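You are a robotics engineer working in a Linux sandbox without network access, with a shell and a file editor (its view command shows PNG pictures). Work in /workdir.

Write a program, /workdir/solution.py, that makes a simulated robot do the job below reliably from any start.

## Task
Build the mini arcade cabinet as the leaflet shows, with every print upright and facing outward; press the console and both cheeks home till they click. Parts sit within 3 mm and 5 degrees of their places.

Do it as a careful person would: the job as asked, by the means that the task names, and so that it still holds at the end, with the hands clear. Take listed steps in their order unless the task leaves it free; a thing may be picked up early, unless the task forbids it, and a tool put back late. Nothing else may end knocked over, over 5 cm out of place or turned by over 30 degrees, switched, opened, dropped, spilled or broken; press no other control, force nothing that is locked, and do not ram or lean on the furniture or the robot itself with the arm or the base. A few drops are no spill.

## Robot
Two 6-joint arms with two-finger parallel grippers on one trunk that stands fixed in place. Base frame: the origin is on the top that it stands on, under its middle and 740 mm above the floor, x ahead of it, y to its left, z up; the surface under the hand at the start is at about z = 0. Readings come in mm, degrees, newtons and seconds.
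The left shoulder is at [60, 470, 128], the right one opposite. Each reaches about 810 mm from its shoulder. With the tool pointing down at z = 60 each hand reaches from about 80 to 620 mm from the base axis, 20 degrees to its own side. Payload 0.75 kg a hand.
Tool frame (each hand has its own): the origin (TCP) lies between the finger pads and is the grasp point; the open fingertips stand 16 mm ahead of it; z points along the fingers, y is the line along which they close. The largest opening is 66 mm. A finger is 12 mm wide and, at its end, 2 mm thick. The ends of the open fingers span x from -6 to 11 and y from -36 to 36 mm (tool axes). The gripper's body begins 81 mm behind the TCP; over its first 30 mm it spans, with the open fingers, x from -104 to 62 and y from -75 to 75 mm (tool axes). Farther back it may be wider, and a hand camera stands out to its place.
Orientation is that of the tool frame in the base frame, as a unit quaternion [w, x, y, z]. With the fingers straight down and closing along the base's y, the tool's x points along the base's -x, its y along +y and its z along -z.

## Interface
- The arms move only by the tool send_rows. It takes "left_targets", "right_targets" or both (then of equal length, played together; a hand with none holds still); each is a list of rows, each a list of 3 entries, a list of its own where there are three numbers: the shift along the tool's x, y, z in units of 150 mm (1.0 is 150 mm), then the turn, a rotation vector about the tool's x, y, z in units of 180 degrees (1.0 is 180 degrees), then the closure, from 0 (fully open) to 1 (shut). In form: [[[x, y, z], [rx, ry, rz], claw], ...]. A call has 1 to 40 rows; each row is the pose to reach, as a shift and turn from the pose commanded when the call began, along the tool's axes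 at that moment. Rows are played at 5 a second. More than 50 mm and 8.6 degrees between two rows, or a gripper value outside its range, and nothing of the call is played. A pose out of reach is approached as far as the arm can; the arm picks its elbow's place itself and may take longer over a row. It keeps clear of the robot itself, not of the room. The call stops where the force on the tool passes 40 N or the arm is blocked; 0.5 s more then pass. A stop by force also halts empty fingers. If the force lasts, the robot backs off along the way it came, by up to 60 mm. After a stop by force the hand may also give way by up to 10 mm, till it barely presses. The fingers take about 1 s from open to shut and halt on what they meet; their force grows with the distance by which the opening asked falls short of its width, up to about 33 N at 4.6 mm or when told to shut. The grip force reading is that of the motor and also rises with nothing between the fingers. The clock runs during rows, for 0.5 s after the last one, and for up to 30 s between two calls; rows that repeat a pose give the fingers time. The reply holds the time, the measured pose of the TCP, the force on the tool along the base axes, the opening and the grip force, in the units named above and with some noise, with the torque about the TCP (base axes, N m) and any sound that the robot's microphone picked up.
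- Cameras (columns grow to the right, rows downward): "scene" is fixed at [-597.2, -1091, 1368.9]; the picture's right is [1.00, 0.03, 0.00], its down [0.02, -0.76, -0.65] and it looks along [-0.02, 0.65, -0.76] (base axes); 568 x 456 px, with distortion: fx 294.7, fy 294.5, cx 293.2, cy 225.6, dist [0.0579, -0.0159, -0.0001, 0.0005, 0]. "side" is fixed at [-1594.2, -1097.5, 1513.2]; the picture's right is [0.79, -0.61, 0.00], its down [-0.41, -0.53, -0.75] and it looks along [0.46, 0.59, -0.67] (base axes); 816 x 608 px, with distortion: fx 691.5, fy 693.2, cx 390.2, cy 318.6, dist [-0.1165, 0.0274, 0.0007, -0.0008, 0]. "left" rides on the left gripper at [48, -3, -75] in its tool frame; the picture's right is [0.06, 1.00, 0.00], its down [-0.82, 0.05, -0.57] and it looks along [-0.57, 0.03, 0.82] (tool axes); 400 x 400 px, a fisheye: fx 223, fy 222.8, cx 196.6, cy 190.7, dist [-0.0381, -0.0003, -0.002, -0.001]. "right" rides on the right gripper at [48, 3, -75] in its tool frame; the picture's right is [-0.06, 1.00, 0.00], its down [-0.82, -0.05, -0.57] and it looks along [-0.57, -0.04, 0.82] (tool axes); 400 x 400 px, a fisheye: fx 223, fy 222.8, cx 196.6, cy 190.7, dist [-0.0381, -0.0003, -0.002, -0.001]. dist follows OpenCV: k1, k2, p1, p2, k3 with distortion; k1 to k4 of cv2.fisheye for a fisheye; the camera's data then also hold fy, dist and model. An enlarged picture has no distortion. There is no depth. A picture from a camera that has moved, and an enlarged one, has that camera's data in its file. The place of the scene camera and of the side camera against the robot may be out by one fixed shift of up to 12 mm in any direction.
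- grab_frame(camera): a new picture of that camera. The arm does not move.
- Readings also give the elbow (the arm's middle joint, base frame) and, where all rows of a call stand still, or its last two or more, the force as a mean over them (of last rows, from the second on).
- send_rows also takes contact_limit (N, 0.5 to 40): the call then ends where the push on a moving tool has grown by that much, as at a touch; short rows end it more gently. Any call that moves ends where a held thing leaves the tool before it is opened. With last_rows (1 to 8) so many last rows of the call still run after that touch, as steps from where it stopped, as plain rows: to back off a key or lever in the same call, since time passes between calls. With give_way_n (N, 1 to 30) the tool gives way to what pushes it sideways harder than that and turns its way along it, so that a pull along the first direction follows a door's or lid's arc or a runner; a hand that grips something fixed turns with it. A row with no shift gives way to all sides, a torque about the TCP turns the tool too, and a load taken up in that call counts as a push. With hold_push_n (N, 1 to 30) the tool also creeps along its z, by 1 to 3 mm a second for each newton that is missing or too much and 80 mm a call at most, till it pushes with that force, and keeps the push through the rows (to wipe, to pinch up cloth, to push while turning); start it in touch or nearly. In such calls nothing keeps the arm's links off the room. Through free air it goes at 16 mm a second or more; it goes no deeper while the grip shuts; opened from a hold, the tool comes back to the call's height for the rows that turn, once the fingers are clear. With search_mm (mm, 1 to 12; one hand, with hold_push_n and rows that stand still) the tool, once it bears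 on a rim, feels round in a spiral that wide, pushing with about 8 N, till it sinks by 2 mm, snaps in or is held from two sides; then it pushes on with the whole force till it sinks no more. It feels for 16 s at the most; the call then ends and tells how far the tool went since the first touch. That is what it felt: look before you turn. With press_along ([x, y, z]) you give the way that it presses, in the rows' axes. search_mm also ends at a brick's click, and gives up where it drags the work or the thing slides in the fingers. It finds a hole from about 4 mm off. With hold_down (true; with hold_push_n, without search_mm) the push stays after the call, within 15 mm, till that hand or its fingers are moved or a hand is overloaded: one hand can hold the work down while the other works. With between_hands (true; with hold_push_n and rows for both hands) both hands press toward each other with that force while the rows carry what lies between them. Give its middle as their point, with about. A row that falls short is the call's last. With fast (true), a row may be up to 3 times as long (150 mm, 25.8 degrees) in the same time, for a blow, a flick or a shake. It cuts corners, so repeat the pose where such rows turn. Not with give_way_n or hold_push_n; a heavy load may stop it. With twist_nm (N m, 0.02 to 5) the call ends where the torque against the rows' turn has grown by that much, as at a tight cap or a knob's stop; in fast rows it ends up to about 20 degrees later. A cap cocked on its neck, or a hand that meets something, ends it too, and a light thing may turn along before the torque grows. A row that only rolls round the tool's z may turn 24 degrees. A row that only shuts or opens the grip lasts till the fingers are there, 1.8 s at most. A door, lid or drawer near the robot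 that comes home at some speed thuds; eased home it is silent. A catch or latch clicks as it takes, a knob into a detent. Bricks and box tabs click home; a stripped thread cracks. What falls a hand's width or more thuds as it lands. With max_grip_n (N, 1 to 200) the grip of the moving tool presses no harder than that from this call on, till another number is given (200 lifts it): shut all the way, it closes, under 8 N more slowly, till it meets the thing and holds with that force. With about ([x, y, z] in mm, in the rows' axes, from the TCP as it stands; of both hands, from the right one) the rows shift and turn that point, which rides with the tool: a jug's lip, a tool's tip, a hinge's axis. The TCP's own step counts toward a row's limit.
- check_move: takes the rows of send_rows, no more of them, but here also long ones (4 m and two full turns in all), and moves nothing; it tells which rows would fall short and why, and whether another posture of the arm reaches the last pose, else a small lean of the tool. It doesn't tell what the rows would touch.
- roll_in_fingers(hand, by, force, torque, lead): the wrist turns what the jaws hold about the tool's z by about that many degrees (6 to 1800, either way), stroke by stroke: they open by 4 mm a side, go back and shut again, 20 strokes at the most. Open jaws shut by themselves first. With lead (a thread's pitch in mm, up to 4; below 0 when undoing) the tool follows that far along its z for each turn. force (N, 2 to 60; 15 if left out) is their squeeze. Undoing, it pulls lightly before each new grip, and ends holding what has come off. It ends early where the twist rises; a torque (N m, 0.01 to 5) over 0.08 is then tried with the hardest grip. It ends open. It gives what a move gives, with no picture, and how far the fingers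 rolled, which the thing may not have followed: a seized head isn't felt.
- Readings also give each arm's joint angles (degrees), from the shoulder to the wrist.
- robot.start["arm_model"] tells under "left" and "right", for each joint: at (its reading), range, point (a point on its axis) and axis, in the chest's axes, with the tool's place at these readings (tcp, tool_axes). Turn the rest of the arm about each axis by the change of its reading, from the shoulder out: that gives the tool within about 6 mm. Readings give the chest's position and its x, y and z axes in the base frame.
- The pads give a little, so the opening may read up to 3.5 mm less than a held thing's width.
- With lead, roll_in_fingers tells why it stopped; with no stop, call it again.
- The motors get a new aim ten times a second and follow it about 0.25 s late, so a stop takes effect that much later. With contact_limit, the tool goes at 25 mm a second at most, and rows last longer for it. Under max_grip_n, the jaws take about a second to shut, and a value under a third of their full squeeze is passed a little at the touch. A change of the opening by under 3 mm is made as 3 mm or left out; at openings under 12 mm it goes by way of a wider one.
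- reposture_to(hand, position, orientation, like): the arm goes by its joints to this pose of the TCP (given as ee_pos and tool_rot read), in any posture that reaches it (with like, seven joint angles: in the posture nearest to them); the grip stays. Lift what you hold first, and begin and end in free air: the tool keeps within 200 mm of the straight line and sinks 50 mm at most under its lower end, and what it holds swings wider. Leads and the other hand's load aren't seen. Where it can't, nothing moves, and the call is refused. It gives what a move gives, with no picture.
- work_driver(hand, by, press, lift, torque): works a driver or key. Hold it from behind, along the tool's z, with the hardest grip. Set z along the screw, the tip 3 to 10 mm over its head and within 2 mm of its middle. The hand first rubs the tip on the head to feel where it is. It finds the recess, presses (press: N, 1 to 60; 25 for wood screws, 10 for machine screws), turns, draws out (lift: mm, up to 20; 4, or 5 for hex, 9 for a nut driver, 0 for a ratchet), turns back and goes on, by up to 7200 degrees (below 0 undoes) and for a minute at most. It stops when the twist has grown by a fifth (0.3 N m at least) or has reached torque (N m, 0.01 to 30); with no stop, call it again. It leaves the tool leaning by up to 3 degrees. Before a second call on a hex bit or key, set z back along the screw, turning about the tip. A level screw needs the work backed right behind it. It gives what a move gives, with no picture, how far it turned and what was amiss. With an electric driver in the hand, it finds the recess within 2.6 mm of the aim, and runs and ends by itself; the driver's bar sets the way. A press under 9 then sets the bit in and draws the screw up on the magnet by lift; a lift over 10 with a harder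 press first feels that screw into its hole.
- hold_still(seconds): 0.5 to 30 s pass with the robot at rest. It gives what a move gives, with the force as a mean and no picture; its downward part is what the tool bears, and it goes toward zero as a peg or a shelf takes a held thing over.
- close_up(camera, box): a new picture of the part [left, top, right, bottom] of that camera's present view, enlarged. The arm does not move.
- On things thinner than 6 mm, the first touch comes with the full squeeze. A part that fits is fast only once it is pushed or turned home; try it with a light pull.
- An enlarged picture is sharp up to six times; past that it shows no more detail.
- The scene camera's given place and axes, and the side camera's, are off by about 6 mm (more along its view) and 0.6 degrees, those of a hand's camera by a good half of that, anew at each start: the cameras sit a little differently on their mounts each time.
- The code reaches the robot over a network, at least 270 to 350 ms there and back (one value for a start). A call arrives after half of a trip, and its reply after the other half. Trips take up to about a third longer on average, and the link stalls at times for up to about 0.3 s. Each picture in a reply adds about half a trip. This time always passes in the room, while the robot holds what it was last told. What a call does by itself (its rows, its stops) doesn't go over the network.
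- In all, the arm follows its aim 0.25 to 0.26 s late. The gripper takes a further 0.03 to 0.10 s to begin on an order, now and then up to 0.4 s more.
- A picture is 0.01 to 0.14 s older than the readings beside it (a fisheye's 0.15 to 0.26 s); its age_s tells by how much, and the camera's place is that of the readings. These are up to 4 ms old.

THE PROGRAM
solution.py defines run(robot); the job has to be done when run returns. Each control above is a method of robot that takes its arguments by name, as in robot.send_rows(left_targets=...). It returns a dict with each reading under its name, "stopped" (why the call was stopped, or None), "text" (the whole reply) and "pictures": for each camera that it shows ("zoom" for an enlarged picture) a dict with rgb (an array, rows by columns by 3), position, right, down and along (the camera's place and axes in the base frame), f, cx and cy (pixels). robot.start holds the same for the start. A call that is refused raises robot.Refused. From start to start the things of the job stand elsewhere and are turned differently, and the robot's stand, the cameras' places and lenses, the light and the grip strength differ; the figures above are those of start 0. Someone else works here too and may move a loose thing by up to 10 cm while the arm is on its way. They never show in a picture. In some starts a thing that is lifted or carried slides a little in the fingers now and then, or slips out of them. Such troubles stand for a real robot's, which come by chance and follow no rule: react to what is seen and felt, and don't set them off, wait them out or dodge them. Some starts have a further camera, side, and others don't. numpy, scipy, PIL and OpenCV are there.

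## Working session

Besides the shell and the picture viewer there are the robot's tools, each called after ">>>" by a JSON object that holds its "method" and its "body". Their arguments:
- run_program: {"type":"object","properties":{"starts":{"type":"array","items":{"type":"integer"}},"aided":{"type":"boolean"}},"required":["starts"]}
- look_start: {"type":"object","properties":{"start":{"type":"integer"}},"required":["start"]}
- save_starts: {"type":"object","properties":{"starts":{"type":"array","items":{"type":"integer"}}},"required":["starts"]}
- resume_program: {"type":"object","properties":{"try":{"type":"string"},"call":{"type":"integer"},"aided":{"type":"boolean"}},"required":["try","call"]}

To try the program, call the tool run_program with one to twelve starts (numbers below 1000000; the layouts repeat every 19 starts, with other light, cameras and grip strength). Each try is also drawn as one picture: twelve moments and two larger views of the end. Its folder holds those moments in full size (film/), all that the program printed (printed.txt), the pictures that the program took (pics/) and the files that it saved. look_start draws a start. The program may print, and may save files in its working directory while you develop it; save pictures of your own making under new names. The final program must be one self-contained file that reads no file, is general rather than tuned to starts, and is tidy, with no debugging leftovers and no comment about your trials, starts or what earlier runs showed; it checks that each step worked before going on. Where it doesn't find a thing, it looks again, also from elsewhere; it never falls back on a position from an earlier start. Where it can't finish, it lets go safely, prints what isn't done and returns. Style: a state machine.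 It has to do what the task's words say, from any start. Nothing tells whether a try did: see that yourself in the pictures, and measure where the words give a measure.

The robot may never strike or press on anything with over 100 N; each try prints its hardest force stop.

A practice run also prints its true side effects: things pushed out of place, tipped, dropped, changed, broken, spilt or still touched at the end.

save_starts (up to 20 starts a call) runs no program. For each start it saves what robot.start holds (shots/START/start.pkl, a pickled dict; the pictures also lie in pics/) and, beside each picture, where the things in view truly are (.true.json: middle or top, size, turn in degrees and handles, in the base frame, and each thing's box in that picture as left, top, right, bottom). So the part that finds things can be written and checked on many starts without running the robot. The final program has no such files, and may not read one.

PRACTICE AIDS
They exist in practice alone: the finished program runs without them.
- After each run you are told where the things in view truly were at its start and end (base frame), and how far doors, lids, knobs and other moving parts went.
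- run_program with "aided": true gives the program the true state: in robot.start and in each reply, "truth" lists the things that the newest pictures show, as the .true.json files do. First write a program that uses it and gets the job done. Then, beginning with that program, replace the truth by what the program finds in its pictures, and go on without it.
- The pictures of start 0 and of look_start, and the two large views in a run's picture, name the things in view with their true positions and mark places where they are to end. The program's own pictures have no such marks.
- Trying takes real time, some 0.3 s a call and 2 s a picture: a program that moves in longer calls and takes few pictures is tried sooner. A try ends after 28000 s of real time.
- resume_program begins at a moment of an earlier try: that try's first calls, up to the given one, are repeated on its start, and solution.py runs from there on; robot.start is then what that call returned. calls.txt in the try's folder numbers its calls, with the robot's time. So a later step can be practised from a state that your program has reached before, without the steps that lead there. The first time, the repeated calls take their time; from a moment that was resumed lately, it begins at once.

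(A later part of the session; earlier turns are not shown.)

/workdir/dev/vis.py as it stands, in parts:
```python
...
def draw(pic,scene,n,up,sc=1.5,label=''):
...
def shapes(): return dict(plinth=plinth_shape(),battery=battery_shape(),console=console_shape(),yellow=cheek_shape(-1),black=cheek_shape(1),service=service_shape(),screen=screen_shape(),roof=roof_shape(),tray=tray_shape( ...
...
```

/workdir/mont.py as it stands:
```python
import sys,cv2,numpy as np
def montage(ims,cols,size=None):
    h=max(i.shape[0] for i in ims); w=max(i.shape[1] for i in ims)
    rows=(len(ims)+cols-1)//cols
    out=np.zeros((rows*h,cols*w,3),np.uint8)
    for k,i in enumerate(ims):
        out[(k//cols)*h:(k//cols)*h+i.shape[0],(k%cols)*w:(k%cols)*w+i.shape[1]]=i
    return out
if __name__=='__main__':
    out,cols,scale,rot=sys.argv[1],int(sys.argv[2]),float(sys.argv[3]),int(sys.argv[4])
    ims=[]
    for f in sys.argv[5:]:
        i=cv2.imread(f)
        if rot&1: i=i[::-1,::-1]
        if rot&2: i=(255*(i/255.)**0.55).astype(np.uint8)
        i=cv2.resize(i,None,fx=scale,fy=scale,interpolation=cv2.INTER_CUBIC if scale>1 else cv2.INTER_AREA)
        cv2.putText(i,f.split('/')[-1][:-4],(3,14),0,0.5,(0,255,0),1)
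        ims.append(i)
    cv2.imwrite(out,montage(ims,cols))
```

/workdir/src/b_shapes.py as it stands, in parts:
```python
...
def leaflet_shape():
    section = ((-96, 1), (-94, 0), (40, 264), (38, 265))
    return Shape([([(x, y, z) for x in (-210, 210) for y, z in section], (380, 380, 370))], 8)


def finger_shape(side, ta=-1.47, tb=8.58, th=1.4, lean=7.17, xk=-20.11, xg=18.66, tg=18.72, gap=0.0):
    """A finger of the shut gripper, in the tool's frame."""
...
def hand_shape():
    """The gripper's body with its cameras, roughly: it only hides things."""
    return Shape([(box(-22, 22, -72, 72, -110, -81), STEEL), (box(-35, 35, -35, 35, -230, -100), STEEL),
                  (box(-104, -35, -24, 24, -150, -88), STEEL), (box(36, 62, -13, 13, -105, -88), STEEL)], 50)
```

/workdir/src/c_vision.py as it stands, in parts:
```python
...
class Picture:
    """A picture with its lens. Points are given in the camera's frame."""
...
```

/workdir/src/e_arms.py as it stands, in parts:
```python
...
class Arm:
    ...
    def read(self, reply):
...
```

>>> {"method": "run_program", "body": {"starts": [0,4,6,8,9,10,11,12,13,14,17,18]}}

```text
start 0: the program ran to its end; ended at 653 s after 415 calls; force stops 1, the hardest at 40 N; side effects: mc back is still touched; picture: runs/013_start0/film.png
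truly, at the start (base frame, mm): cabinet plinth middle [250.0, -10.0, 15.0], turned 42.0 degrees; battery pack middle [206.0, -260.0, 22.0], turned -90.0 degrees; service panel middle [163.0, 195.0, 74.0], turned -93.0 degrees; screen panel middle [119.0, 197.0, 49.0], turned -93.0 degrees; marquee roof middle [136.0, -260.0, 17.0], turned -90.0 degrees; control console middle [270.0, -228.0, 37.0], turned -106.0 degrees; yellow side cheek middle [236.0, 231.0, 80.0], turned -93.0 degrees; black side cheek middle [232.0, 152.0, 80.0], turned -93.0 degrees; mini cabinet leaflet middle [517.0, -62.0, 133.0], turned -85.0 degrees; panel rack middle [191.0, 194.0, 10.0], turned -93.0 degrees; cabinet parts tray middle [202.0, -260.0, 6.0], turned -90.0 degrees; yellow t-shirt middle [349.0, 467.0, 32.0], its own corners (two of the hem, then the upper outer ends) [[345.0, 546.0, 1.0], [353.0, 474.0, 1.0], [251.0, 418.0, 1.0], [426.0, 522.0, 1.0]], the middle of its top edge [327.0, 383.0, 5.0], 20% lying open
truly, at the end (base frame, mm): cabinet plinth middle [194.0, -14.0, 30.0], turned -83.0 degrees; battery pack middle [219.0, -17.0, 51.0], turned 97.0 degrees; service panel middle [228.0, -46.0, 213.0], turned -95.0 degrees; screen panel middle [116.0, 201.0, 49.0], turned -92.0 degrees; marquee roof middle [136.0, -261.0, 17.0], turned -90.0 degrees; control console middle [175.0, -25.0, 65.0], turned -84.0 degrees; yellow side cheek middle [189.0, 9.0, 109.0], turned -83.0 degrees; black side cheek middle [199.0, -73.0, 86.0], turned -84.0 degrees; cabinet parts tray middle [202.0, -262.0, 6.0], turned -90.0 degrees; mini cabinet leaflet middle [517.0, -62.0, 133.0], turned -85.0 degrees; panel rack middle [188.0, 198.0, 10.0], turned -92.0 degrees
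In the state 'enter': the service panel stands on the rim of its seat
In the state 'align': the cabinet is not where it was
In the state 'align': the cabinet is not where it was
In the state 'align': the cabinet is not where it was
In the state 'align': the cabinet is not where it was
In the state 'align': a place is out of the left arm's reach
In the state 'align': a place is out of the left arm's reach
In the state 'align': a place is out of the left arm's reach
Not done: service panel, screen panel, roof

start 4: the program ran to its end; ended at 844 s after 587 calls; force stops 0; side effects: none; picture: runs/013_start4/film.png
truly, at the start (base frame, mm): cabinet plinth middle [267.0, 11.0, 15.0], turned 177.0 degrees; battery pack middle [235.0, -214.0, 22.0], turned -78.0 degrees; service panel middle [167.0, 233.0, 74.0], turned -91.0 degrees; screen panel middle [123.0, 234.0, 49.0], turned -91.0 degrees; marquee roof middle [31.0, -180.0, 12.0], turned 109.0 degrees; control console middle [302.0, -199.0, 37.0], turned -78.0 degrees; yellow side cheek middle [239.0, 271.0, 80.0], turned -91.0 degrees; black side cheek middle [237.0, 191.0, 80.0], turned -91.0 degrees; mini cabinet leaflet middle [535.0, 40.0, 133.0], turned -96.0 degrees; cabinet parts tray middle [231.0, -215.0, 6.0], turned -78.0 degrees; panel rack middle [195.0, 232.0, 10.0], turned -91.0 degrees; yellow t-shirt middle [349.0, 517.0, 32.0], its own corners (two of the hem, then the upper outer ends) [[344.0, 596.0, 1.0], [353.0, 524.0, 1.0], [251.0, 468.0, 1.0], [426.0, 572.0, 1.0]], the middle of its top edge [327.0, 433.0, 5.0], 20% lying open
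truly, at the end (base frame, mm): cabinet plinth middle [197.0, 47.0, 15.0], turned -76.0 degrees; battery pack middle [220.0, 53.0, 37.0], turned 104.0 degrees; service panel middle [236.0, 57.0, 89.0], turned -76.0 degrees; screen panel middle [205.0, 49.0, 114.0], turned -75.0 degrees; marquee roof middle [216.0, 52.0, 163.0], turned 104.0 degrees; control console middle [177.0, 42.0, 52.0], turned -76.0 degrees; yellow side cheek middle [184.0, 88.0, 85.0], turned -76.0 degrees; black side cheek middle [205.0, 5.0, 85.0], turned -76.0 degrees; yellow t-shirt middle [349.0, 517.0, 32.0], its own corners (two of the hem, then the upper outer ends) [[344.0, 596.0, 1.0], [353.0, 524.0, 1.0], [251.0, 468.0, 1.0], [426.0, 572.0, 1.0]], the middle of its top edge [327.0, 433.0, 5.0], 20% lying open; cabinet parts tray middle [231.0, -216.0, 6.0], turned -78.0 degrees; panel rack middle [193.0, 236.0, 10.0], turned -91.0 degrees; mini cabinet leaflet middle [535.0, 40.0, 133.0], turned -96.0 degrees; yellow filament spool middle [630.0, 551.0, 90.0], turned -105.0 degrees; mug middle [640.0, -530.0, 48.0], turned -50.0 degrees
In the state 'check': the roof is not seen in its seat
In the state 'find': neither hand can take the roof to its place
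In the state 'find': neither hand can take the roof to its place
In the state 'find': neither hand can take the roof to its place
In the state 'find': neither hand can take the roof to its place
In the state 'find': neither hand can take the roof to its place
In the state 'find': neither hand can take the roof to its place
In the state 'find': neither hand can take the roof to its place
Not done: roof

start 6: the program ran to its end; ended at 813 s after 574 calls; force stops 0; side effects: none; picture: runs/013_start6/film.png
truly, at the start (base frame, mm): cabinet plinth middle [163.0, -6.0, 15.0], turned 156.0 degrees; battery pack middle [204.0, -260.0, 22.0], turned -90.0 degrees; service panel middle [162.0, 197.0, 74.0], turned -86.0 degrees; screen panel middle [118.0, 195.0, 49.0], turned -86.0 degrees; marquee roof middle [134.0, -260.0, 17.0], turned -90.0 degrees; control console middle [272.0, -260.0, 37.0], turned -90.0 degrees; yellow side cheek middle [230.0, 242.0, 80.0], turned -86.0 degrees; black side cheek middle [235.0, 162.0, 80.0], turned -86.0 degrees; mini cabinet leaflet middle [491.0, -44.0, 133.0], turned -74.0 degrees; panel rack middle [190.0, 199.0, 10.0], turned -86.0 degrees; cabinet parts tray middle [200.0, -260.0, 6.0], turned -90.0 degrees; yellow t-shirt middle [349.0, 467.0, 32.0], its own corners (two of the hem, then the upper outer ends) [[344.0, 546.0, 1.0], [353.0, 474.0, 1.0], [251.0, 418.0, 1.0], [426.0, 522.0, 1.0]], the middle of its top edge [327.0, 383.0, 5.0], 20% lying open
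truly, at the end (base frame, mm): cabinet plinth middle [193.0, 6.0, 15.0], turned -76.0 degrees; battery pack middle [217.0, 12.0, 37.0], turned -76.0 degrees; service panel middle [232.0, 16.0, 89.0], turned -76.0 degrees; screen panel middle [202.0, 9.0, 114.0], turned -76.0 degrees; marquee roof middle [213.0, 11.0, 163.0], turned -75.0 degrees; control console middle [174.0, 2.0, 52.0], turned -76.0 degrees; yellow side cheek middle [181.0, 48.0, 85.0], turned -76.0 degrees; black side cheek middle [202.0, -36.0, 85.0], turned -76.0 degrees; yellow t-shirt middle [349.0, 467.0, 32.0], its own corners (two of the hem, then the upper outer ends) [[344.0, 546.0, 1.0], [353.0, 474.0, 1.0], [251.0, 418.0, 1.0], [426.0, 522.0, 1.0]], the middle of its top edge [327.0, 383.0, 5.0], 20% lying open; cabinet parts tray middle [198.0, -261.0, 6.0], turned -90.0 degrees; panel rack middle [188.0, 203.0, 10.0], turned -86.0 degrees; mini cabinet leaflet middle [491.0, -44.0, 133.0], turned -74.0 degrees; yellow filament spool middle [630.0, 501.0, 90.0], turned -105.0 degrees; black filament spool middle [630.0, 505.0, 30.0], turned -65.0 degrees
In the state 'grasp': the screen panel is no longer under the hand
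The cabinet is built.

start 8: the program ran to its end; ended at 283 s after 169 calls; force stops 0; side effects: mc tray2 is still touched; mc battery is still touched; picture: runs/013_start8/film.png
truly, at the start (base frame, mm): cabinet plinth middle [265.0, -25.0, 15.0], turned 8.0 degrees; battery pack middle [213.0, -316.0, 23.0], turned -111.0 degrees; service panel middle [175.0, 209.0, 74.0], turned -90.0 degrees; screen panel middle [131.0, 209.0, 49.0], turned -90.0 degrees; marquee roof middle [23.0, -262.0, 12.0], turned -108.0 degrees; control console middle [360.0, -205.0, 32.0], turned 63.0 degrees; yellow side cheek middle [246.0, 249.0, 80.0], turned -90.0 degrees; black side cheek middle [246.0, 169.0, 80.0], turned -90.0 degrees; mini cabinet leaflet middle [523.0, -68.0, 133.0], turned -93.0 degrees; panel rack middle [203.0, 209.0, 10.0], turned -90.0 degrees; cabinet parts tray middle [200.0, -260.0, 6.0], turned -90.0 degrees; yellow t-shirt middle [349.0, 467.0, 32.0], its own corners (two of the hem, then the upper outer ends) [[344.0, 546.0, 1.0], [353.0, 474.0, 1.0], [251.0, 418.0, 1.0], [426.0, 522.0, 1.0]], the middle of its top edge [327.0, 383.0, 5.0], 20% lying open
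truly, at the end (base frame, mm): cabinet plinth middle [195.0, 24.0, 15.0], turned -76.0 degrees; battery pack middle [319.0, -327.0, 260.0], turned -149.0 degrees; service panel middle [171.0, 210.0, 74.0], turned -90.0 degrees; screen panel middle [131.0, 209.0, 49.0], turned -90.0 degrees; marquee roof middle [23.0, -262.0, 12.0], turned -108.0 degrees; control console middle [360.0, -205.0, 32.0], turned 63.0 degrees; yellow side cheek middle [246.0, 249.0, 80.0], turned -90.0 degrees; black side cheek middle [246.0, 177.0, 80.0], turned -90.0 degrees; yellow t-shirt middle [349.0, 467.0, 32.0], its own corners (two of the hem, then the upper outer ends) [[344.0, 546.0, 1.0], [353.0, 474.0, 1.0], [251.0, 418.0, 1.0], [426.0, 522.0, 1.0]], the middle of its top edge [327.0, 383.0, 5.0], 20% lying open; panel rack middle [203.0, 209.0, 10.0], turned -90.0 degrees; mini cabinet leaflet middle [523.0, -68.0, 133.0], turned -93.0 degrees; cabinet parts tray middle [176.0, 47.0, 46.0], turned -43.0 degrees; yellow filament spool middle [630.0, 501.0, 90.0], turned -105.0 degrees; black filament spool middle [630.0, 505.0, 30.0], turned -65.0 degrees
In the state 'grasp': the plinth is no longer under the hand
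In the state 'align': the cabinet is not where it was
In the state 'align': the cabinet is not where it was
In the state 'align': the cabinet is not where it was
In the state 'align': the cabinet is not where it was
In the state 'align': the cabinet is not where it was
In the state 'align': the cabinet is not where it was
In the state 'align': the cabinet is not where it was
In the state 'align': the cabinet is not where it was
Not done: battery, console, yellow cheek, black cheek, service panel, screen panel, roof

start 9: the program ran to its end; ended at 943 s after 612 calls; force stops 0; side effects: none; picture: runs/013_start9/film.png
truly, at the start (base frame, mm): cabinet plinth middle [176.0, -27.0, 15.0], turned 37.0 degrees; battery pack middle [204.0, -260.0, 22.0], turned -90.0 degrees; service panel middle [157.0, 187.0, 74.0], turned -91.0 degrees; screen panel middle [113.0, 187.0, 49.0], turned -91.0 degrees; marquee roof middle [29.0, -229.0, 12.0], turned 98.0 degrees; control console middle [266.0, -250.0, 37.0], turned 61.0 degrees; yellow side cheek middle [228.0, 226.0, 80.0], turned -91.0 degrees; black side cheek middle [227.0, 146.0, 80.0], turned -91.0 degrees; mini cabinet leaflet middle [494.0, -48.0, 133.0], turned -110.0 degrees; panel rack middle [185.0, 187.0, 10.0], turned -91.0 degrees; yellow t-shirt middle [349.0, 467.0, 32.0], its own corners (two of the hem, then the upper outer ends) [[344.0, 546.0, 1.0], [353.0, 474.0, 1.0], [251.0, 418.0, 1.0], [426.0, 522.0, 1.0]], the middle of its top edge [327.0, 383.0, 5.0], 20% lying open; cabinet parts tray middle [200.0, -260.0, 6.0], turned -90.0 degrees; yellow filament spool middle [630.0, 501.0, 90.0], turned -105.0 degrees
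truly, at the end (base frame, mm): cabinet plinth middle [197.0, 5.0, 15.0], turned -75.0 degrees; battery pack middle [220.0, 11.0, 37.0], turned 105.0 degrees; service panel middle [235.0, 15.0, 89.0], turned -75.0 degrees; screen panel middle [206.0, 7.0, 114.0], turned -74.0 degrees; marquee roof middle [216.0, 10.0, 163.0], turned 105.0 degrees; control console middle [177.0, 0.0, 52.0], turned -75.0 degrees; yellow side cheek middle [184.0, 46.0, 85.0], turned -75.0 degrees; black side cheek middle [206.0, -37.0, 85.0], turned -75.0 degrees; yellow t-shirt middle [349.0, 467.0, 32.0], its own corners (two of the hem, then the upper outer ends) [[344.0, 546.0, 1.0], [353.0, 474.0, 1.0], [251.0, 418.0, 1.0], [426.0, 522.0, 1.0]], the middle of its top edge [327.0, 383.0, 5.0], 20% lying open; cabinet parts tray middle [200.0, -262.0, 6.0], turned -90.0 degrees; panel rack middle [183.0, 192.0, 10.0], turned -91.0 degrees; mini cabinet leaflet middle [494.0, -48.0, 133.0], turned -110.0 degrees; yellow filament spool middle [630.0, 501.0, 90.0], turned -105.0 degrees; black filament spool middle [630.0, 505.0, 30.0], turned -65.0 degrees
In the state 'grasp': the fingers met something on their way round the battery
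In the state 'grasp': the fingers met something on their way round the battery
In the state 'grasp': the fingers met something on their way round the battery
The cabinet is built.

start 10: the program ran to its end; ended at 792 s after 562 calls; force stops 0; side effects: none; picture: runs/013_start10/film.png
truly, at the start (base frame, mm): cabinet plinth middle [173.0, -40.0, 15.0], turned -100.0 degrees; battery pack middle [204.0, -260.0, 22.0], turned -90.0 degrees; service panel middle [169.0, 166.0, 74.0], turned -81.0 degrees; screen panel middle [126.0, 159.0, 49.0], turned -81.0 degrees; marquee roof middle [134.0, -260.0, 17.0], turned -90.0 degrees; control console middle [32.0, -235.0, 32.0], turned -4.0 degrees; yellow side cheek middle [233.0, 216.0, 80.0], turned -81.0 degrees; black side cheek middle [245.0, 137.0, 80.0], turned -81.0 degrees; mini cabinet leaflet middle [519.0, -47.0, 133.0], turned -76.0 degrees; panel rack middle [197.0, 170.0, 10.0], turned -81.0 degrees; cabinet parts tray middle [200.0, -260.0, 6.0], turned -90.0 degrees; yellow t-shirt middle [349.0, 467.0, 32.0], its own corners (two of the hem, then the upper outer ends) [[345.0, 546.0, 1.0], [353.0, 474.0, 1.0], [251.0, 418.0, 1.0], [426.0, 522.0, 1.0]], the middle of its top edge [327.0, 383.0, 5.0], 20% lying open; yellow filament spool middle [630.0, 501.0, 90.0], turned -105.0 degrees; black filament spool middle [630.0, 505.0, 30.0], turned -65.0 degrees
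truly, at the end (base frame, mm): cabinet plinth middle [191.0, 2.0, 15.0], turned -75.0 degrees; battery pack middle [214.0, 8.0, 37.0], turned -75.0 degrees; service panel middle [230.0, 12.0, 89.0], turned -75.0 degrees; screen panel middle [199.0, 4.0, 114.0], turned -75.0 degrees; marquee roof middle [210.0, 6.0, 163.0], turned -75.0 degrees; control console middle [171.0, -3.0, 52.0], turned -75.0 degrees; yellow side cheek middle [178.0, 43.0, 85.0], turned -76.0 degrees; black side cheek middle [200.0, -40.0, 85.0], turned -75.0 degrees; yellow t-shirt middle [349.0, 467.0, 32.0], its own corners (two of the hem, then the upper outer ends) [[345.0, 546.0, 1.0], [353.0, 474.0, 1.0], [251.0, 418.0, 1.0], [426.0, 522.0, 1.0]], the middle of its top edge [327.0, 383.0, 5.0], 20% lying open; cabinet parts tray middle [199.0, -262.0, 6.0], turned -90.0 degrees; panel rack middle [195.0, 176.0, 10.0], turned -81.0 degrees; mini cabinet leaflet middle [519.0, -47.0, 133.0], turned -76.0 degrees; yellow filament spool middle [630.0, 501.0, 90.0], turned -105.0 degrees; black filament spool middle [630.0, 505.0, 30.0], turned -65.0 degrees
The cabinet is built.

start 11: the program ran to its end; ended at 782 s after 428 calls; force stops 2, the hardest at 40 N; side effects: none; picture: runs/013_start11/film.png
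truly, at the start (base frame, mm): cabinet plinth middle [154.0, -60.0, 15.0], turned 154.0 degrees; battery pack middle [221.0, -266.0, 22.0], turned -81.0 degrees; service panel middle [157.0, 209.0, 74.0], turned -90.0 degrees; screen panel middle [113.0, 209.0, 49.0], turned -90.0 degrees; marquee roof middle [10.0, -266.0, 12.0], turned -86.0 degrees; control console middle [289.0, -255.0, 37.0], turned -81.0 degrees; yellow side cheek middle [228.0, 249.0, 80.0], turned -90.0 degrees; black side cheek middle [228.0, 169.0, 80.0], turned -90.0 degrees; mini cabinet leaflet middle [511.0, -4.0, 133.0], turned -105.0 degrees; cabinet parts tray middle [218.0, -267.0, 6.0], turned -81.0 degrees; panel rack middle [185.0, 209.0, 10.0], turned -90.0 degrees; yellow t-shirt middle [349.0, 467.0, 32.0], its own corners (two of the hem, then the upper outer ends) [[344.0, 546.0, 1.0], [353.0, 474.0, 1.0], [251.0, 418.0, 1.0], [426.0, 522.0, 1.0]], the middle of its top edge [327.0, 383.0, 5.0], 20% lying open
truly, at the end (base frame, mm): cabinet plinth middle [161.0, 36.0, 15.0], turned -89.0 degrees; battery pack middle [185.0, 36.0, 37.0], turned -89.0 degrees; service panel middle [157.0, 210.0, 74.0], turned -89.0 degrees; screen panel middle [112.0, 209.0, 49.0], turned -89.0 degrees; marquee roof middle [10.0, -266.0, 12.0], turned -86.0 degrees; control console middle [141.0, 36.0, 52.0], turned -89.0 degrees; yellow side cheek middle [185.0, 90.0, 45.0], turned -112.0 degrees; black side cheek middle [228.0, 171.0, 80.0], turned -89.0 degrees; yellow t-shirt middle [349.0, 467.0, 32.0], its own corners (two of the hem, then the upper outer ends) [[344.0, 546.0, 1.0], [353.0, 474.0, 1.0], [251.0, 418.0, 1.0], [426.0, 522.0, 1.0]], the middle of its top edge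 [327.0, 383.0, 5.0], 20% lying open; cabinet parts tray middle [215.0, -269.0, 6.0], turned -81.0 degrees; panel rack middle [184.0, 210.0, 10.0], turned -89.0 degrees; yellow filament spool middle [630.0, 501.0, 90.0], turned -105.0 degrees; mini cabinet leaflet middle [511.0, -4.0, 133.0], turned -105.0 degrees; black filament spool middle [630.0, 505.0, 30.0], turned -65.0 degrees
In the state 'align': the fingers are 18.3 mm apart, so they don't hold the yellow cheek
In the state 'recover': the left arm was stopped: stopped in row 5 (left hand): the held thing left the tool; the commanded pose is now the measured one
In the state 'grasp': the fingers are 0.0 mm apart, so they don't hold the yellow cheek
In the state 'find': the yellow cheek is not to be seen standing anywhere
In the state 'find': the yellow cheek is not to be seen standing anywhere
In the state 'grasp': the yellow cheek is no longer under the hand
In the state 'find': the left arm was stopped: stopped in row 6 (left hand): the force on the tool passed its limit at 40 N (the readings are from after the stop); the commanded pose is now the measured one
In the state 'find': the left arm was stopped: stopped in row 4 (left hand): the force on the tool passed its limit at 40 N (the readings are from after the stop); the commanded pose is now the measured one
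Not done: yellow cheek, black cheek, service panel, screen panel, roof

start 12: the program ran to its end; ended at 875 s after 576 calls; force stops 0; side effects: none; picture: runs/013_start12/film.png
truly, at the start (base frame, mm): cabinet plinth middle [221.0, -26.0, 15.0], turned 157.0 degrees; battery pack middle [148.0, -314.0, 22.0], turned -102.0 degrees; service panel middle [169.0, 183.0, 74.0], turned -85.0 degrees; screen panel middle [125.0, 180.0, 49.0], turned -85.0 degrees; marquee roof middle [37.0, -211.0, 12.0], turned 86.0 degrees; control console middle [272.0, -260.0, 37.0], turned -90.0 degrees; yellow side cheek middle [236.0, 228.0, 80.0], turned -85.0 degrees; black side cheek middle [243.0, 149.0, 80.0], turned -85.0 degrees; mini cabinet leaflet middle [498.0, -52.0, 133.0], turned -81.0 degrees; panel rack middle [197.0, 185.0, 10.0], turned -85.0 degrees; cabinet parts tray middle [200.0, -260.0, 6.0], turned -90.0 degrees; yellow t-shirt middle [349.0, 467.0, 32.0], its own corners (two of the hem, then the upper outer ends) [[344.0, 546.0, 1.0], [353.0, 474.0, 1.0], [251.0, 418.0, 1.0], [426.0, 522.0, 1.0]], the middle of its top edge [327.0, 383.0, 5.0], 20% lying open; yellow filament spool middle [630.0, 501.0, 90.0], turned -105.0 degrees; black filament spool middle [630.0, 505.0, 30.0], turned -65.0 degrees
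truly, at the end (base frame, mm): cabinet plinth middle [192.0, 6.0, 15.0], turned -75.0 degrees; battery pack middle [215.0, 13.0, 37.0], turned 105.0 degrees; service panel middle [231.0, 17.0, 89.0], turned -75.0 degrees; screen panel middle [201.0, 8.0, 114.0], turned -75.0 degrees; marquee roof middle [211.0, 11.0, 163.0], turned 105.0 degrees; control console middle [173.0, 1.0, 52.0], turned -75.0 degrees; yellow side cheek middle [179.0, 47.0, 85.0], turned -75.0 degrees; black side cheek middle [202.0, -36.0, 85.0], turned -75.0 degrees; yellow t-shirt middle [349.0, 467.0, 32.0], its own corners (two of the hem, then the upper outer ends) [[344.0, 546.0, 1.0], [353.0, 474.0, 1.0], [251.0, 418.0, 1.0], [426.0, 522.0, 1.0]], the middle of its top edge [327.0, 383.0, 5.0], 20% lying open; cabinet parts tray middle [200.0, -261.0, 6.0], turned -90.0 degrees; panel rack middle [194.0, 191.0, 10.0], turned -85.0 degrees; mini cabinet leaflet middle [498.0, -52.0, 133.0], turned -81.0 degrees; yellow filament spool middle [630.0, 501.0, 90.0], turned -105.0 degrees; black filament spool middle [630.0, 505.0, 30.0], turned -65.0 degrees
In the state 'carry_over': the right arm was stopped: stopped in row 7 (right hand): the held thing left the tool; the commanded pose is now the measured one
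The cabinet is built.

start 13: the program ran to its end; ended at 765 s after 530 calls; force stops 1, the hardest at 40 N; side effects: mc left is still touched; picture: runs/013_start13/film.png
truly, at the start (base frame, mm): cabinet plinth middle [194.0, -24.0, 15.0], turned 129.0 degrees; battery pack middle [204.0, -260.0, 22.0], turned -90.0 degrees; service panel middle [157.0, 204.0, 74.0], turned -103.0 degrees; screen panel middle [114.0, 214.0, 49.0], turned -103.0 degrees; marquee roof middle [134.0, -260.0, 17.0], turned -90.0 degrees; control console middle [348.0, -206.0, 32.0], turned -97.0 degrees; yellow side cheek middle [235.0, 227.0, 80.0], turned -103.0 degrees; black side cheek middle [217.0, 149.0, 80.0], turned -103.0 degrees; mini cabinet leaflet middle [523.0, 10.0, 133.0], turned -83.0 degrees; panel rack middle [184.0, 198.0, 10.0], turned -103.0 degrees; cabinet parts tray middle [200.0, -260.0, 6.0], turned -90.0 degrees; mini gamepad middle [300.0, -50.0, -146.0], turned -90.0 degrees; yellow t-shirt middle [349.0, 467.0, 32.0], its own corners (two of the hem, then the upper outer ends) [[344.0, 546.0, 1.0], [353.0, 474.0, 1.0], [251.0, 418.0, 1.0], [426.0, 522.0, 1.0]], the middle of its top edge [327.0, 383.0, 5.0], 20% lying open; microswitch box middle [300.0, -200.0, -146.0], turned -90.0 degrees
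truly, at the end (base frame, mm): cabinet plinth middle [165.0, 4.0, 15.0], turned -74.0 degrees; battery pack middle [188.0, 11.0, 37.0], turned 106.0 degrees; service panel middle [156.0, 206.0, 74.0], turned -102.0 degrees; screen panel middle [113.0, 215.0, 49.0], turned -102.0 degrees; marquee roof middle [132.0, -261.0, 17.0], turned -90.0 degrees; control console middle [145.0, -1.0, 52.0], turned -74.0 degrees; yellow side cheek middle [310.0, 317.0, 251.0], turned -122.0 degrees; black side cheek middle [217.0, 151.0, 80.0], turned -102.0 degrees; yellow t-shirt middle [349.0, 467.0, 32.0], its own corners (two of the hem, then the upper outer ends) [[344.0, 546.0, 1.0], [353.0, 474.0, 1.0], [251.0, 418.0, 1.0], [426.0, 522.0, 1.0]], the middle of its top edge [327.0, 383.0, 5.0], 20% lying open; panel rack middle [183.0, 200.0, 10.0], turned -102.0 degrees; cabinet parts tray middle [198.0, -262.0, 6.0], turned -90.0 degrees; yellow filament spool middle [630.0, 501.0, 90.0], turned -105.0 degrees; mini cabinet leaflet middle [523.0, 10.0, 133.0], turned -83.0 degrees; brown mailer front wall middle [309.0, 300.0, -153.0], turned to 0.0 degrees (shut 90.0, open 0.0); black filament spool middle [630.0, 505.0, 30.0], turned -65.0 degrees; microswitch box middle [300.0, -200.0, -146.0], turned -90.0 degrees
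truly, parts that move: brown mailer front wall turns from 90 (shut) to 0 (open) degrees: 0 at the start, 0 to 0 on the way, 0 at the end
In the state 'enter': the left arm was stopped: stopped in row 1 (left hand): the arm was blocked; the commanded pose is now the measured one
In the state 'seat': the yellow cheek did not click
In the state 'seat': the yellow cheek did not click
In the state 'seat': the yellow cheek did not click
In the state 'seat': the yellow cheek did not click
In the state 'seat': the yellow cheek did not click
In the state 'seat': the yellow cheek did not click
In the state 'enter': the left arm was stopped: stopped in row 1 (left hand): the force on the tool passed its limit at 40 N (the readings are from after the stop); the commanded pose is now the measured one
Not done: yellow cheek, black cheek, service panel, screen panel, roof

start 14: the program ran to its end; ended at 824 s after 584 calls; force stops 0; side effects: none; picture: runs/013_start14/film.png
truly, at the start (base frame, mm): cabinet plinth middle [202.0, -17.0, 15.0], turned -92.0 degrees; battery pack middle [233.0, -231.0, 22.0], turned 21.0 degrees; service panel middle [172.0, 201.0, 74.0], turned -84.0 degrees; screen panel middle [128.0, 197.0, 49.0], turned -84.0 degrees; marquee roof middle [24.0, -213.0, 12.0], turned 8.0 degrees; control console middle [296.0, -286.0, 37.0], turned -98.0 degrees; yellow side cheek middle [239.0, 248.0, 80.0], turned -84.0 degrees; black side cheek middle [247.0, 168.0, 80.0], turned -84.0 degrees; mini cabinet leaflet middle [515.0, -70.0, 133.0], turned -73.0 degrees; yellow t-shirt middle [349.0, 467.0, 32.0], its own corners (two of the hem, then the upper outer ends) [[344.0, 546.0, 1.0], [353.0, 474.0, 1.0], [251.0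, 418.0, 1.0], [426.0, 522.0, 1.0]], the middle of its top edge [327.0, 383.0, 5.0], 20% lying open; yellow filament spool middle [630.0, 501.0, 90.0], turned -105.0 degrees; cabinet parts tray middle [225.0, -276.0, 6.0], turned -98.0 degrees; black filament spool middle [630.0, 505.0, 30.0], turned -65.0 degrees; panel rack middle [200.0, 204.0, 10.0], turned -84.0 degrees
truly, at the end (base frame, mm): cabinet plinth middle [194.0, 19.0, 15.0], turned -75.0 degrees; battery pack middle [217.0, 25.0, 37.0], turned -75.0 degrees; service panel middle [232.0, 30.0, 89.0], turned -75.0 degrees; screen panel middle [203.0, 22.0, 114.0], turned -75.0 degrees; marquee roof middle [213.0, 24.0, 163.0], turned 105.0 degrees; control console middle [174.0, 14.0, 52.0], turned -76.0 degrees; yellow side cheek middle [181.0, 60.0, 85.0], turned -75.0 degrees; black side cheek middle [203.0, -23.0, 85.0], turned -75.0 degrees; yellow t-shirt middle [349.0, 467.0, 32.0], its own corners (two of the hem, then the upper outer ends) [[344.0, 546.0, 1.0], [353.0, 474.0, 1.0], [251.0, 418.0, 1.0], [426.0, 522.0, 1.0]], the middle of its top edge [327.0, 383.0, 5.0], 20% lying open; cabinet parts tray middle [225.0, -276.0, 6.0], turned -98.0 degrees; panel rack middle [199.0, 208.0, 10.0], turned -85.0 degrees; mini cabinet leaflet middle [515.0, -70.0, 133.0], turned -73.0 degrees; yellow filament spool middle [630.0, 501.0, 90.0], turned -105.0 degrees; black filament spool middle [630.0, 505.0, 30.0], turned -65.0 degrees
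The cabinet is built.

start 17: the program ran to its end; ended at 638 s after 427 calls; force stops 8, the hardest at 40 N; side effects: mc back is still touched; picture: runs/013_start17/film.png
truly, at the start (base frame, mm): cabinet plinth middle [261.0, -31.0, 15.0], turned 109.0 degrees; battery pack middle [203.0, -266.0, 22.0], turned -90.0 degrees; service panel middle [172.0, 200.0, 74.0], turned -90.0 degrees; screen panel middle [128.0, 200.0, 49.0], turned -90.0 degrees; marquee roof middle [133.0, -266.0, 17.0], turned -90.0 degrees; control console middle [281.0, -286.0, 37.0], turned 93.0 degrees; yellow side cheek middle [243.0, 240.0, 80.0], turned -90.0 degrees; black side cheek middle [243.0, 160.0, 80.0], turned -90.0 degrees; mini cabinet leaflet middle [503.0, -17.0, 133.0], turned -99.0 degrees; panel rack middle [200.0, 200.0, 10.0], turned -90.0 degrees; cabinet parts tray middle [199.0, -266.0, 6.0], turned -90.0 degrees; yellow t-shirt middle [349.0, 467.0, 32.0], its own corners (two of the hem, then the upper outer ends) [[345.0, 546.0, 1.0], [353.0, 474.0, 1.0], [251.0, 418.0, 1.0], [426.0, 522.0, 1.0]], the middle of its top edge [327.0, 383.0, 5.0], 20% lying open; yellow filament spool middle [630.0, 501.0, 90.0], turned -105.0 degrees
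truly, at the end (base frame, mm): cabinet plinth middle [197.0, 6.0, 15.0], turned -76.0 degrees; battery pack middle [221.0, 12.0, 37.0], turned 104.0 degrees; service panel middle [315.0, 333.0, 217.0], turned -30.0 degrees; screen panel middle [125.0, 203.0, 49.0], turned -89.0 degrees; marquee roof middle [133.0, -267.0, 17.0], turned -90.0 degrees; control console middle [178.0, 1.0, 52.0], turned -75.0 degrees; yellow side cheek middle [185.0, 47.0, 85.0], turned -76.0 degrees; black side cheek middle [206.0, -36.0, 85.0], turned -76.0 degrees; yellow t-shirt middle [349.0, 467.0, 32.0], its own corners (two of the hem, then the upper outer ends) [[345.0, 546.0, 1.0], [353.0, 474.0, 1.0], [251.0, 418.0, 1.0], [426.0, 522.0, 1.0]], the middle of its top edge [327.0, 383.0, 5.0], 20% lying open; cabinet parts tray middle [199.0, -267.0, 6.0], turned -90.0 degrees; panel rack middle [197.0, 205.0, 10.0], turned -89.0 degrees; yellow filament spool middle [630.0, 501.0, 90.0], turned -105.0 degrees; mini cabinet leaflet middle [503.0, -17.0, 133.0], turned -99.0 degrees; black filament spool middle [630.0, 505.0, 30.0], turned -65.0 degrees
In the state 'align': the left arm was stopped: stopped in row 3 (left hand): the force on the tool passed its limit at 40 N (the readings are from after the stop); the commanded pose is now the measured one
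In the state 'align': the left arm was stopped: stopped in row 3 (left hand): the force on the tool passed its limit at 40 N (the readings are from after the stop); the commanded pose is now the measured one
In the state 'align': the left arm was stopped: stopped in row 2 (left hand): the force on the tool passed its limit at 40 N (the readings are from after the stop); the commanded pose is now the measured one
In the state 'align': the left arm was stopped: stopped in row 2 (left hand): the force on the tool passed its limit at 40 N (the readings are from after the stop); the commanded pose is now the measured one
In the state 'align': the left arm was stopped: stopped in row 2 (left hand): the force on the tool passed its limit at 40 N (the readings are from after the stop); the commanded pose is now the measured one
In the state 'align': the left arm was stopped: stopped in row 2 (left hand): the force on the tool passed its limit at 40 N (the readings are from after the stop); the commanded pose is now the measured one
In the state 'align': the left arm was stopped: stopped in row 2 (left hand): the force on the tool passed its limit at 40 N (the readings are from after the stop); the commanded pose is now the measured one
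In the state 'align': the left arm was stopped: stopped in row 2 (left hand): the force on the tool passed its limit at 40 N (the readings are from after the stop); the commanded pose is now the measured one
Not done: service panel, screen panel, roof

start 18: the program ran to its end; ended at 829 s after 594 calls; force stops 0; side effects: none; picture: runs/013_start18/film.png
truly, at the start (base frame, mm): cabinet plinth middle [185.0, 30.0, 15.0], turned 150.0 degrees; battery pack middle [204.0, -210.0, 22.0], turned -90.0 degrees; service panel middle [170.0, 243.0, 74.0], turned -91.0 degrees; screen panel middle [126.0, 244.0, 49.0], turned -91.0 degrees; marquee roof middle [134.0, -210.0, 17.0], turned -90.0 degrees; control console middle [272.0, -180.0, 37.0], turned -74.0 degrees; yellow side cheek middle [241.0, 282.0, 80.0], turned -91.0 degrees; black side cheek middle [240.0, 202.0, 80.0], turned -91.0 degrees; yellow t-shirt middle [349.0, 517.0, 32.0], its own corners (two of the hem, then the upper outer ends) [[345.0, 596.0, 1.0], [353.0, 524.0, 1.0], [251.0, 468.0, 1.0], [426.0, 572.0, 1.0]], the middle of its top edge [327.0, 433.0, 5.0], 20% lying open; mug middle [640.0, -530.0, 48.0], turned -50.0 degrees; yellow filament spool middle [630.0, 551.0, 90.0], turned -105.0 degrees; black filament spool middle [630.0, 555.0, 30.0], turned -65.0 degrees; panel rack middle [198.0, 243.0, 10.0], turned -91.0 degrees; cabinet parts tray middle [200.0, -210.0, 6.0], turned -90.0 degrees; mini cabinet leaflet middle [495.0, 37.0, 133.0], turned -77.0 degrees
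truly, at the end (base frame, mm): cabinet plinth middle [198.0, 54.0, 15.0], turned -76.0 degrees; battery pack middle [222.0, 60.0, 37.0], turned 103.0 degrees; service panel middle [237.0, 63.0, 89.0], turned -77.0 degrees; screen panel middle [207.0, 56.0, 114.0], turned -76.0 degrees; marquee roof middle [218.0, 59.0, 163.0], turned -76.0 degrees; control console middle [179.0, 50.0, 52.0], turned -77.0 degrees; yellow side cheek middle [186.0, 96.0, 85.0], turned -76.0 degrees; black side cheek middle [207.0, 12.0, 85.0], turned -76.0 degrees; panel rack middle [194.0, 250.0, 10.0], turned -91.0 degrees; yellow t-shirt middle [349.0, 517.0, 32.0], its own corners (two of the hem, then the upper outer ends) [[345.0, 596.0, 1.0], [353.0, 524.0, 1.0], [251.0, 468.0, 1.0], [426.0, 572.0, 1.0]], the middle of its top edge [327.0, 433.0, 5.0], 20% lying open; cabinet parts tray middle [198.0, -212.0, 6.0], turned -90.0 degrees; mini cabinet leaflet middle [495.0, 37.0, 133.0], turned -77.0 degrees; yellow filament spool middle [630.0, 551.0, 90.0], turned -105.0 degrees; mug middle [640.0, -530.0, 48.0], turned -50.0 degrees
In the state 'enter': the battery stands on the rim of its seat
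The cabinet is built.
```

```bash
cd /workdir && for s in 4 9 12 14 6 10 18; do echo == $s; grep "identify roof\|roof:\|placed roof" runs/013_start$s/log.txt | cut -c1-140 | sed -n '1,4p;11,20p'; done
```

```text
== 4
  identify roof [0.97, 0.7]
  pic 15 r roof:0.97(1.3,179.5)
  identify roof [0.91, 0.96]
  pic 83 r roof:0.96(1.4,0.8)
  pic 90 l yellow:0.91(0.3,0.2) black:1.00(0.1,0.1) roof:0.74(0.7,0.4)
  pic 91 l yellow:0.90(0.6,0.2) black:0.96(0.8,1.6) roof:0.67(6.5,4.1)
  pic 92 r yellow:0.98(0.5,0.2) black:0.62(0.4,0.6) roof:0.68(5.5,2.5)
placed roof [ 0.3  3.2 -0.1 -3.5  0.3 -0.6] [ 0.5  3.0 -0.1 -3.4  0.4 -0.8] [67.4 68.4]
  identify roof [0.77, 0.77]
  pic 93 l roof:0.77(1.2,1.6)
  identify roof [0.77, 0.76]
  pic 94 l roof:0.77(0.6,180.0)
  identify roof [0.77, 0.76]
  pic 95 l roof:0.77(0.2,180.0)
== 9
  identify roof [0.77, 0.98]
  pic 15 r roof:0.98(1.0,1.8)
  identify roof [0.91, 0.96]
  pic 92 r roof:0.96(1.3,1.2)
  pic 99 l yellow:0.92(0.4,0.5) black:0.99(0.6,0.3) roof:0.80(0.1,0.3)
  pic 100 l yellow:0.92(1.8,0.1) black:0.99(1.4,0.1) roof:0.68(1.5,0.5)
  pic 101 r yellow:0.97(0.3,0.1) black:0.72(0.1,0.1) roof:0.89(0.7,0.4)
placed roof [-0.4  0.4  0.3 -0.2  0.0 -0.2] [-0.5  0.3  0.3 -0.2 -0.0 -0.2] [68.2 89.5]
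== 12
  identify roof [0.95, 0.69, 0.7, 0.94]
  pic 15 r roof:0.95(1.2,1.1)
  identify roof [0.83, 0.84]
  pic 87 r roof:0.84(1.5,1.1)
  pic 94 l yellow:0.85(0.4,0.6) black:1.00(0.3,0.2) roof:0.72(0.7,0.5)
  pic 95 l yellow:0.83(2.0,0.2) black:0.97(1.0,0.6) roof:0.57(2.8,0.5)
  pic 96 r yellow:0.98(1.6,0.1) black:0.68(0.8,0.1) roof:0.91(0.2,0.4)
placed roof [ 0.3 -0.0  0.4 -0.3  0.1 -0.1] [-0.0 -0.3  0.5 -0.2 -0.1 -0.1] [56.9 91.2]
== 14
  identify roof [0.77, 0.74, 0.74, 0.76]
  pic 15 r roof:0.77(9.3,4.9)
  identify roof [0.86, 0.83]
  pic 85 r roof:0.86(1.1,179.9)
  pic 92 l yellow:0.88(0.2,0.2) black:1.00(0.3,0.2) roof:0.85(0.2,0.5)
  pic 93 l yellow:0.90(0.2,0.3) black:0.99(0.6,0.4) roof:0.64(0.6,0.5)
  pic 94 r yellow:0.98(1.1,0.3) black:0.61(3.6,3.4) roof:0.84(0.5,0.4)
placed roof [-0.8  0.6  0.6 -0.3 -0.2 -0.2] [-1.0  0.3  0.7 -0.2 -0.3 -0.1] [63.8 83.8]
== 6
  identify roof [0.94, 0.82, 0.9, 0.94]
  pic 15 r roof:0.94(3.8,3.7)
  identify roof [0.98, 0.61]
  pic 86 r roof:0.98(3.3,179.8)
  pic 93 l yellow:0.87(0.5,0.3) black:1.00(0.3,0.3) roof:0.88(0.4,0.4)
  pic 94 l yellow:0.90(0.4,0.4) black:0.99(0.6,0.5) roof:0.86(1.1,0.8)
  pic 95 r yellow:0.97(1.5,0.3) black:0.63(0.7,0.4) roof:0.88(0.6,0.3)
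placed roof [ 0.2  0.1  0.5 -0.5 -0.1  0.4] [ 0.1 -0.0  0.5 -0.3 -0.1  0.3] [86.4 87.8]
== 10
  identify roof [0.73, 0.96, 0.96, 0.77, 0.96, 0.77]
  pic 15 r roof:0.96(2.1,180.0)
  identify roof [0.98, 0.64]
  pic 83 r roof:0.98(2.7,179.7)
  pic 90 l yellow:0.91(0.2,0.2) black:1.00(0.5,0.3) roof:0.85(0.2,0.4)
  pic 91 l yellow:0.93(0.4,0.2) black:0.99(0.6,0.2) roof:0.84(0.9,0.4)
  pic 92 r yellow:0.97(0.7,0.1) black:0.60(0.3,0.2) roof:0.89(0.5,0.4)
placed roof [ 0.6 -0.4  0.2 -0.3  0.0 -0.0] [ 0.5 -0.4  0.3 -0.4 -0.0 -0.0] [84.0 89.2]
== 18
  identify roof [0.79, 0.98, 0.88, 0.67, 0.88, 0.72, 0.71, 0.9]
  pic 15 r roof:0.98(3.4,3.1)
  identify roof [0.98, 0.66]
  pic 89 r roof:0.98(2.5,180.0)
  pic 96 l yellow:0.89(0.3,0.1) black:1.00(0.1,0.0) roof:0.87(0.3,0.2)
  pic 97 l yellow:0.90(0.7,0.2) black:0.96(0.5,0.8) roof:0.90(0.7,0.7)
  pic 98 r yellow:0.76(0.7,0.6) black:0.96(0.1,0.2) roof:0.97(0.5,0.4)
placed roof [ 0.3 -0.3  0.5 -0.5  0.0 -0.2] [ 0.2 -0.6  0.5 -0.3  0.0 -0.4] [90.4 96.6]
```

```bash
cd /workdir && cat > dev/rec.py <<'E'
exec(open('/workdir/dev/vis.py').read())
import glob,functools
@functools.cache
def load(run): return pickle.load(open(glob.glob(f'/workdir/runs/{run}/rec.pkl')[0],'rb'))
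def picture(e):
    p=Picture.__new__(Picture); vars(p).update(e['lens']); p.rgb=cv2.imdecode(e['jpg'],1).astype(np.float32); p.smooth=cv2.GaussianBlur(p.rgb,(0,0),.6); return p
SH=shapes()|{'leaflet':leaflet_shape(),'hand':hand_shape(),'finger-1':finger_shape(-1),'finger1':finger_shape(1)}
if __name__=='__main__':
    # rec.py cols size(px; negative: no overlay) 13_4 15 83:86 13_9 ...
    cols=int(sys.argv[1]); size=float(sys.argv[2]); ims=[]
    for a in sys.argv[3:]:
        if '_' in a: n,s=a.split('_'); R=load(f'{int(n):03d}_start{s}'); continue
        for k in (range(int(a.split(':')[0]),min(len(R),int(a.split(':')[1]))) if ':' in a else [int(a)]):
            e=R[k]; p=picture(e)
            ims.append(draw(p,[(SH[n_],f) for n_,f in e['scene']],e['n']*(size>0),e['up'],abs(size)/p.size[0],f"s{s} {k} "+' '.join(f'{x:.2f}' for x in e['shares'])))
    cv2.imwrite('/workdir/v/a.png',montage(ims,cols))
E
export OMP_NUM_THREADS=1; python dev/rec.py 4 -300 13_4 15 83 91 92 13_14 15 85 93 94 13_6 15 86 94 95
```

```text
(no output)
```

View /workdir/v/a.png

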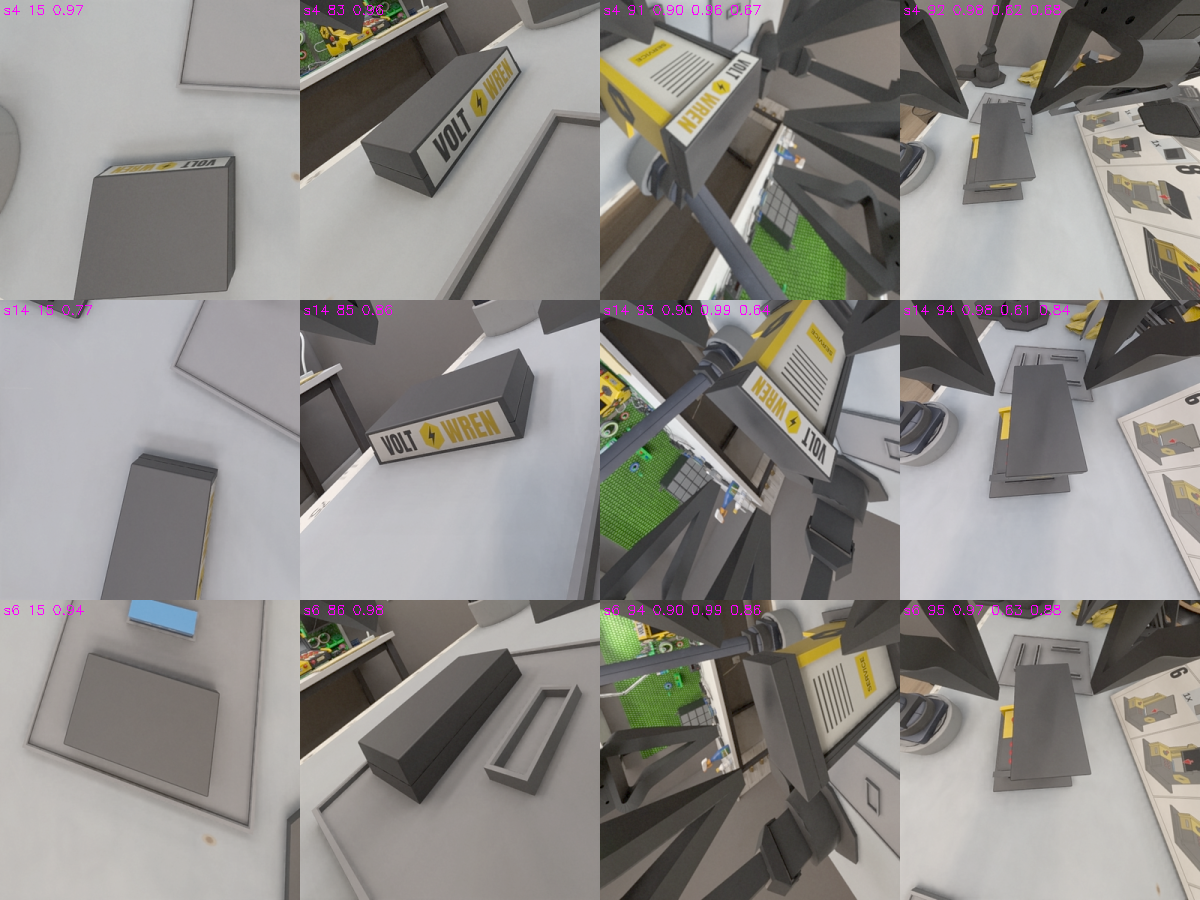

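```bash
cd /workdir; awk '/STATE find 3/,/STATE recover/' runs/013_start11/log.txt | grep -v "steer\|option" | head -42 | cut -c1-200; echo; grep -B12 -A22 "TROUBLE" runs/013_start12/log.txt | grep -v "steer\|option" | cut -c1-200
```

```text
STATE find 3 331.2
  way right 0 [10.0 10.0] [28.7 -0.3 83.2 -0.0 96.6 -0.3]
  view left 45 33 1.0 27 180 7.8 2.6
  way left 6 [10.0 10.0] [-14.4  28.3  92.0 -36.8 101.1  49.8]
  identify yellow cheek [0.88, 0.25]
  pic 46 l yellow:0.88(7.1,179.6)
STATE grasp 3 340.0
  way left 9 [10.0 10.0] [-52.2  -2.1  96.7   3.6  84.6 -48.3]
  pic 47 l yellow:0.86(1.3,0.2)
  pic 48 l yellow:0.89(0.6,0.2)
   settle [-1.0 -0.3 -2.2] [-0.1 -0.0 -0.2] [-0.2 -0.7 -0.0 -0.1 -0.4  0.0]
gripped yellow cheek 9.0 33.1 [ 0.8 -0.4  0.1  0.0  0.1  0.7]
STATE carry_over 3 363.2
  pic 49 l yellow:0.73(2.1,0.2)
lifted [ 0.7 -0.5 -1.8  0.0 -0.3  0.1]
  way left 28 [10.0 -3.3] [-74.9  25.9  65.9   3.4  87.6 -84.3]
STATE align 3 374.0
  pic 50 l plinth:0.80(10.0,6.2) yellow:0.73(12.3,6.1)
   surprise plinth [-8.8 -4.8  0.9  0.0  0.4 -6.2]
   surprise yellow cheek [12.3 -0.5 -2.2  0.4 -6.1  0.4]
  off [29.3 -1.2 54.8  0.5 -7.9  7.1] [13.1 -0.9 -3.9  0.4 -6.4  0.5]
  view right 315 33 1.2 27 330 67.2 3.8
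TROUBLE the fingers are 18.3 mm apart, so they don't hold the yellow cheek
STATE recover 3 380.9
STATE find 3 388.7
  view left 60 33 1.0 27 210 16.3 0.8
  way left 4 [10.0 10.0] [-40.2  22.1  95.6 -53.1  72.7  54.1]
  identify yellow cheek [0.24, 0.18]
  pic 51 l yellow:0.24(5.6,180.0)
  recognise yellow cheek []
  view left 90 72 1.0 27 300 7.3 1.3
  recognise yellow cheek [(0.59, 203, 57)]
  identify yellow cheek [0.23, 0.1]
  pic 52 l yellow:0.23(5.6,180.0)
  view right 270 72 1.0 27 300 6.0 1.3
  recognise yellow cheek []
  view left 90 72 1.0 27 240 4.0 1.3
  recognise yellow cheek [(0.5, 235, 73)]
  identify yellow cheek [0.72, 0.37]
  pic 53 l yellow:0.72(6.7,175.2)
   surprise yellow cheek [ -0.0  -0.9   4.0   3.5 -15.1   0.5]
found yellow cheek [232.7  71.5   6.9] -18.5

   settle [-0.0 -0.2 -3.1] [-0.2 -0.0  0.0] [-0.1 -0.6 -0.6  0.1  0.3  0.2]
gripped plinth 21.4 32.7 [ 0.5  0.6 -0.5 -0.2 -0.0 -0.6]
STATE carry_over 0 117.3
  pic 20 r plinth:0.87(0.3,0.5)
lifted [ 0.5 -0.3  0.5 -0.5 -0.1  0.3]
   !! 122.5 ['stopped in row 7 (right hand): the held thing left the tool; the commanded pose is now the measured one']
TROUBLE the right arm was stopped: stopped in row 7 (right hand): the held thing left the tool; the commanded pose is now the measured one
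STATE recover 0 122.5
STATE find 0 129.4
  view right 255 45 1.0 27 270 12.6 4.0
  identify plinth [0.78, 0.36]
  pic 21 r plinth:0.78(11.5,169.4)
site [195.0   5.0] -76.0 [15.0  4.1 15.0 15.0 13.4 13.7 14.5 15.0] 21.8
STATE grasp 0 133.0
  pic 22 r plinth:0.89(0.4,0.2)
  pic 23 r plinth:0.85(0.5,0.2)
   settle [-0.5  0.6 -3.0] [0.0 0.1 0.0] [ 0.2  0.2 -0.0 -0.1 -0.4  0.4]
gripped plinth 21.4 33.1 [-0.6  0.4  0.2 -0.0  0.1 -0.0]
STATE carry_over 0 149.4
  pic 24 r plinth:0.84(0.4,0.4)
```

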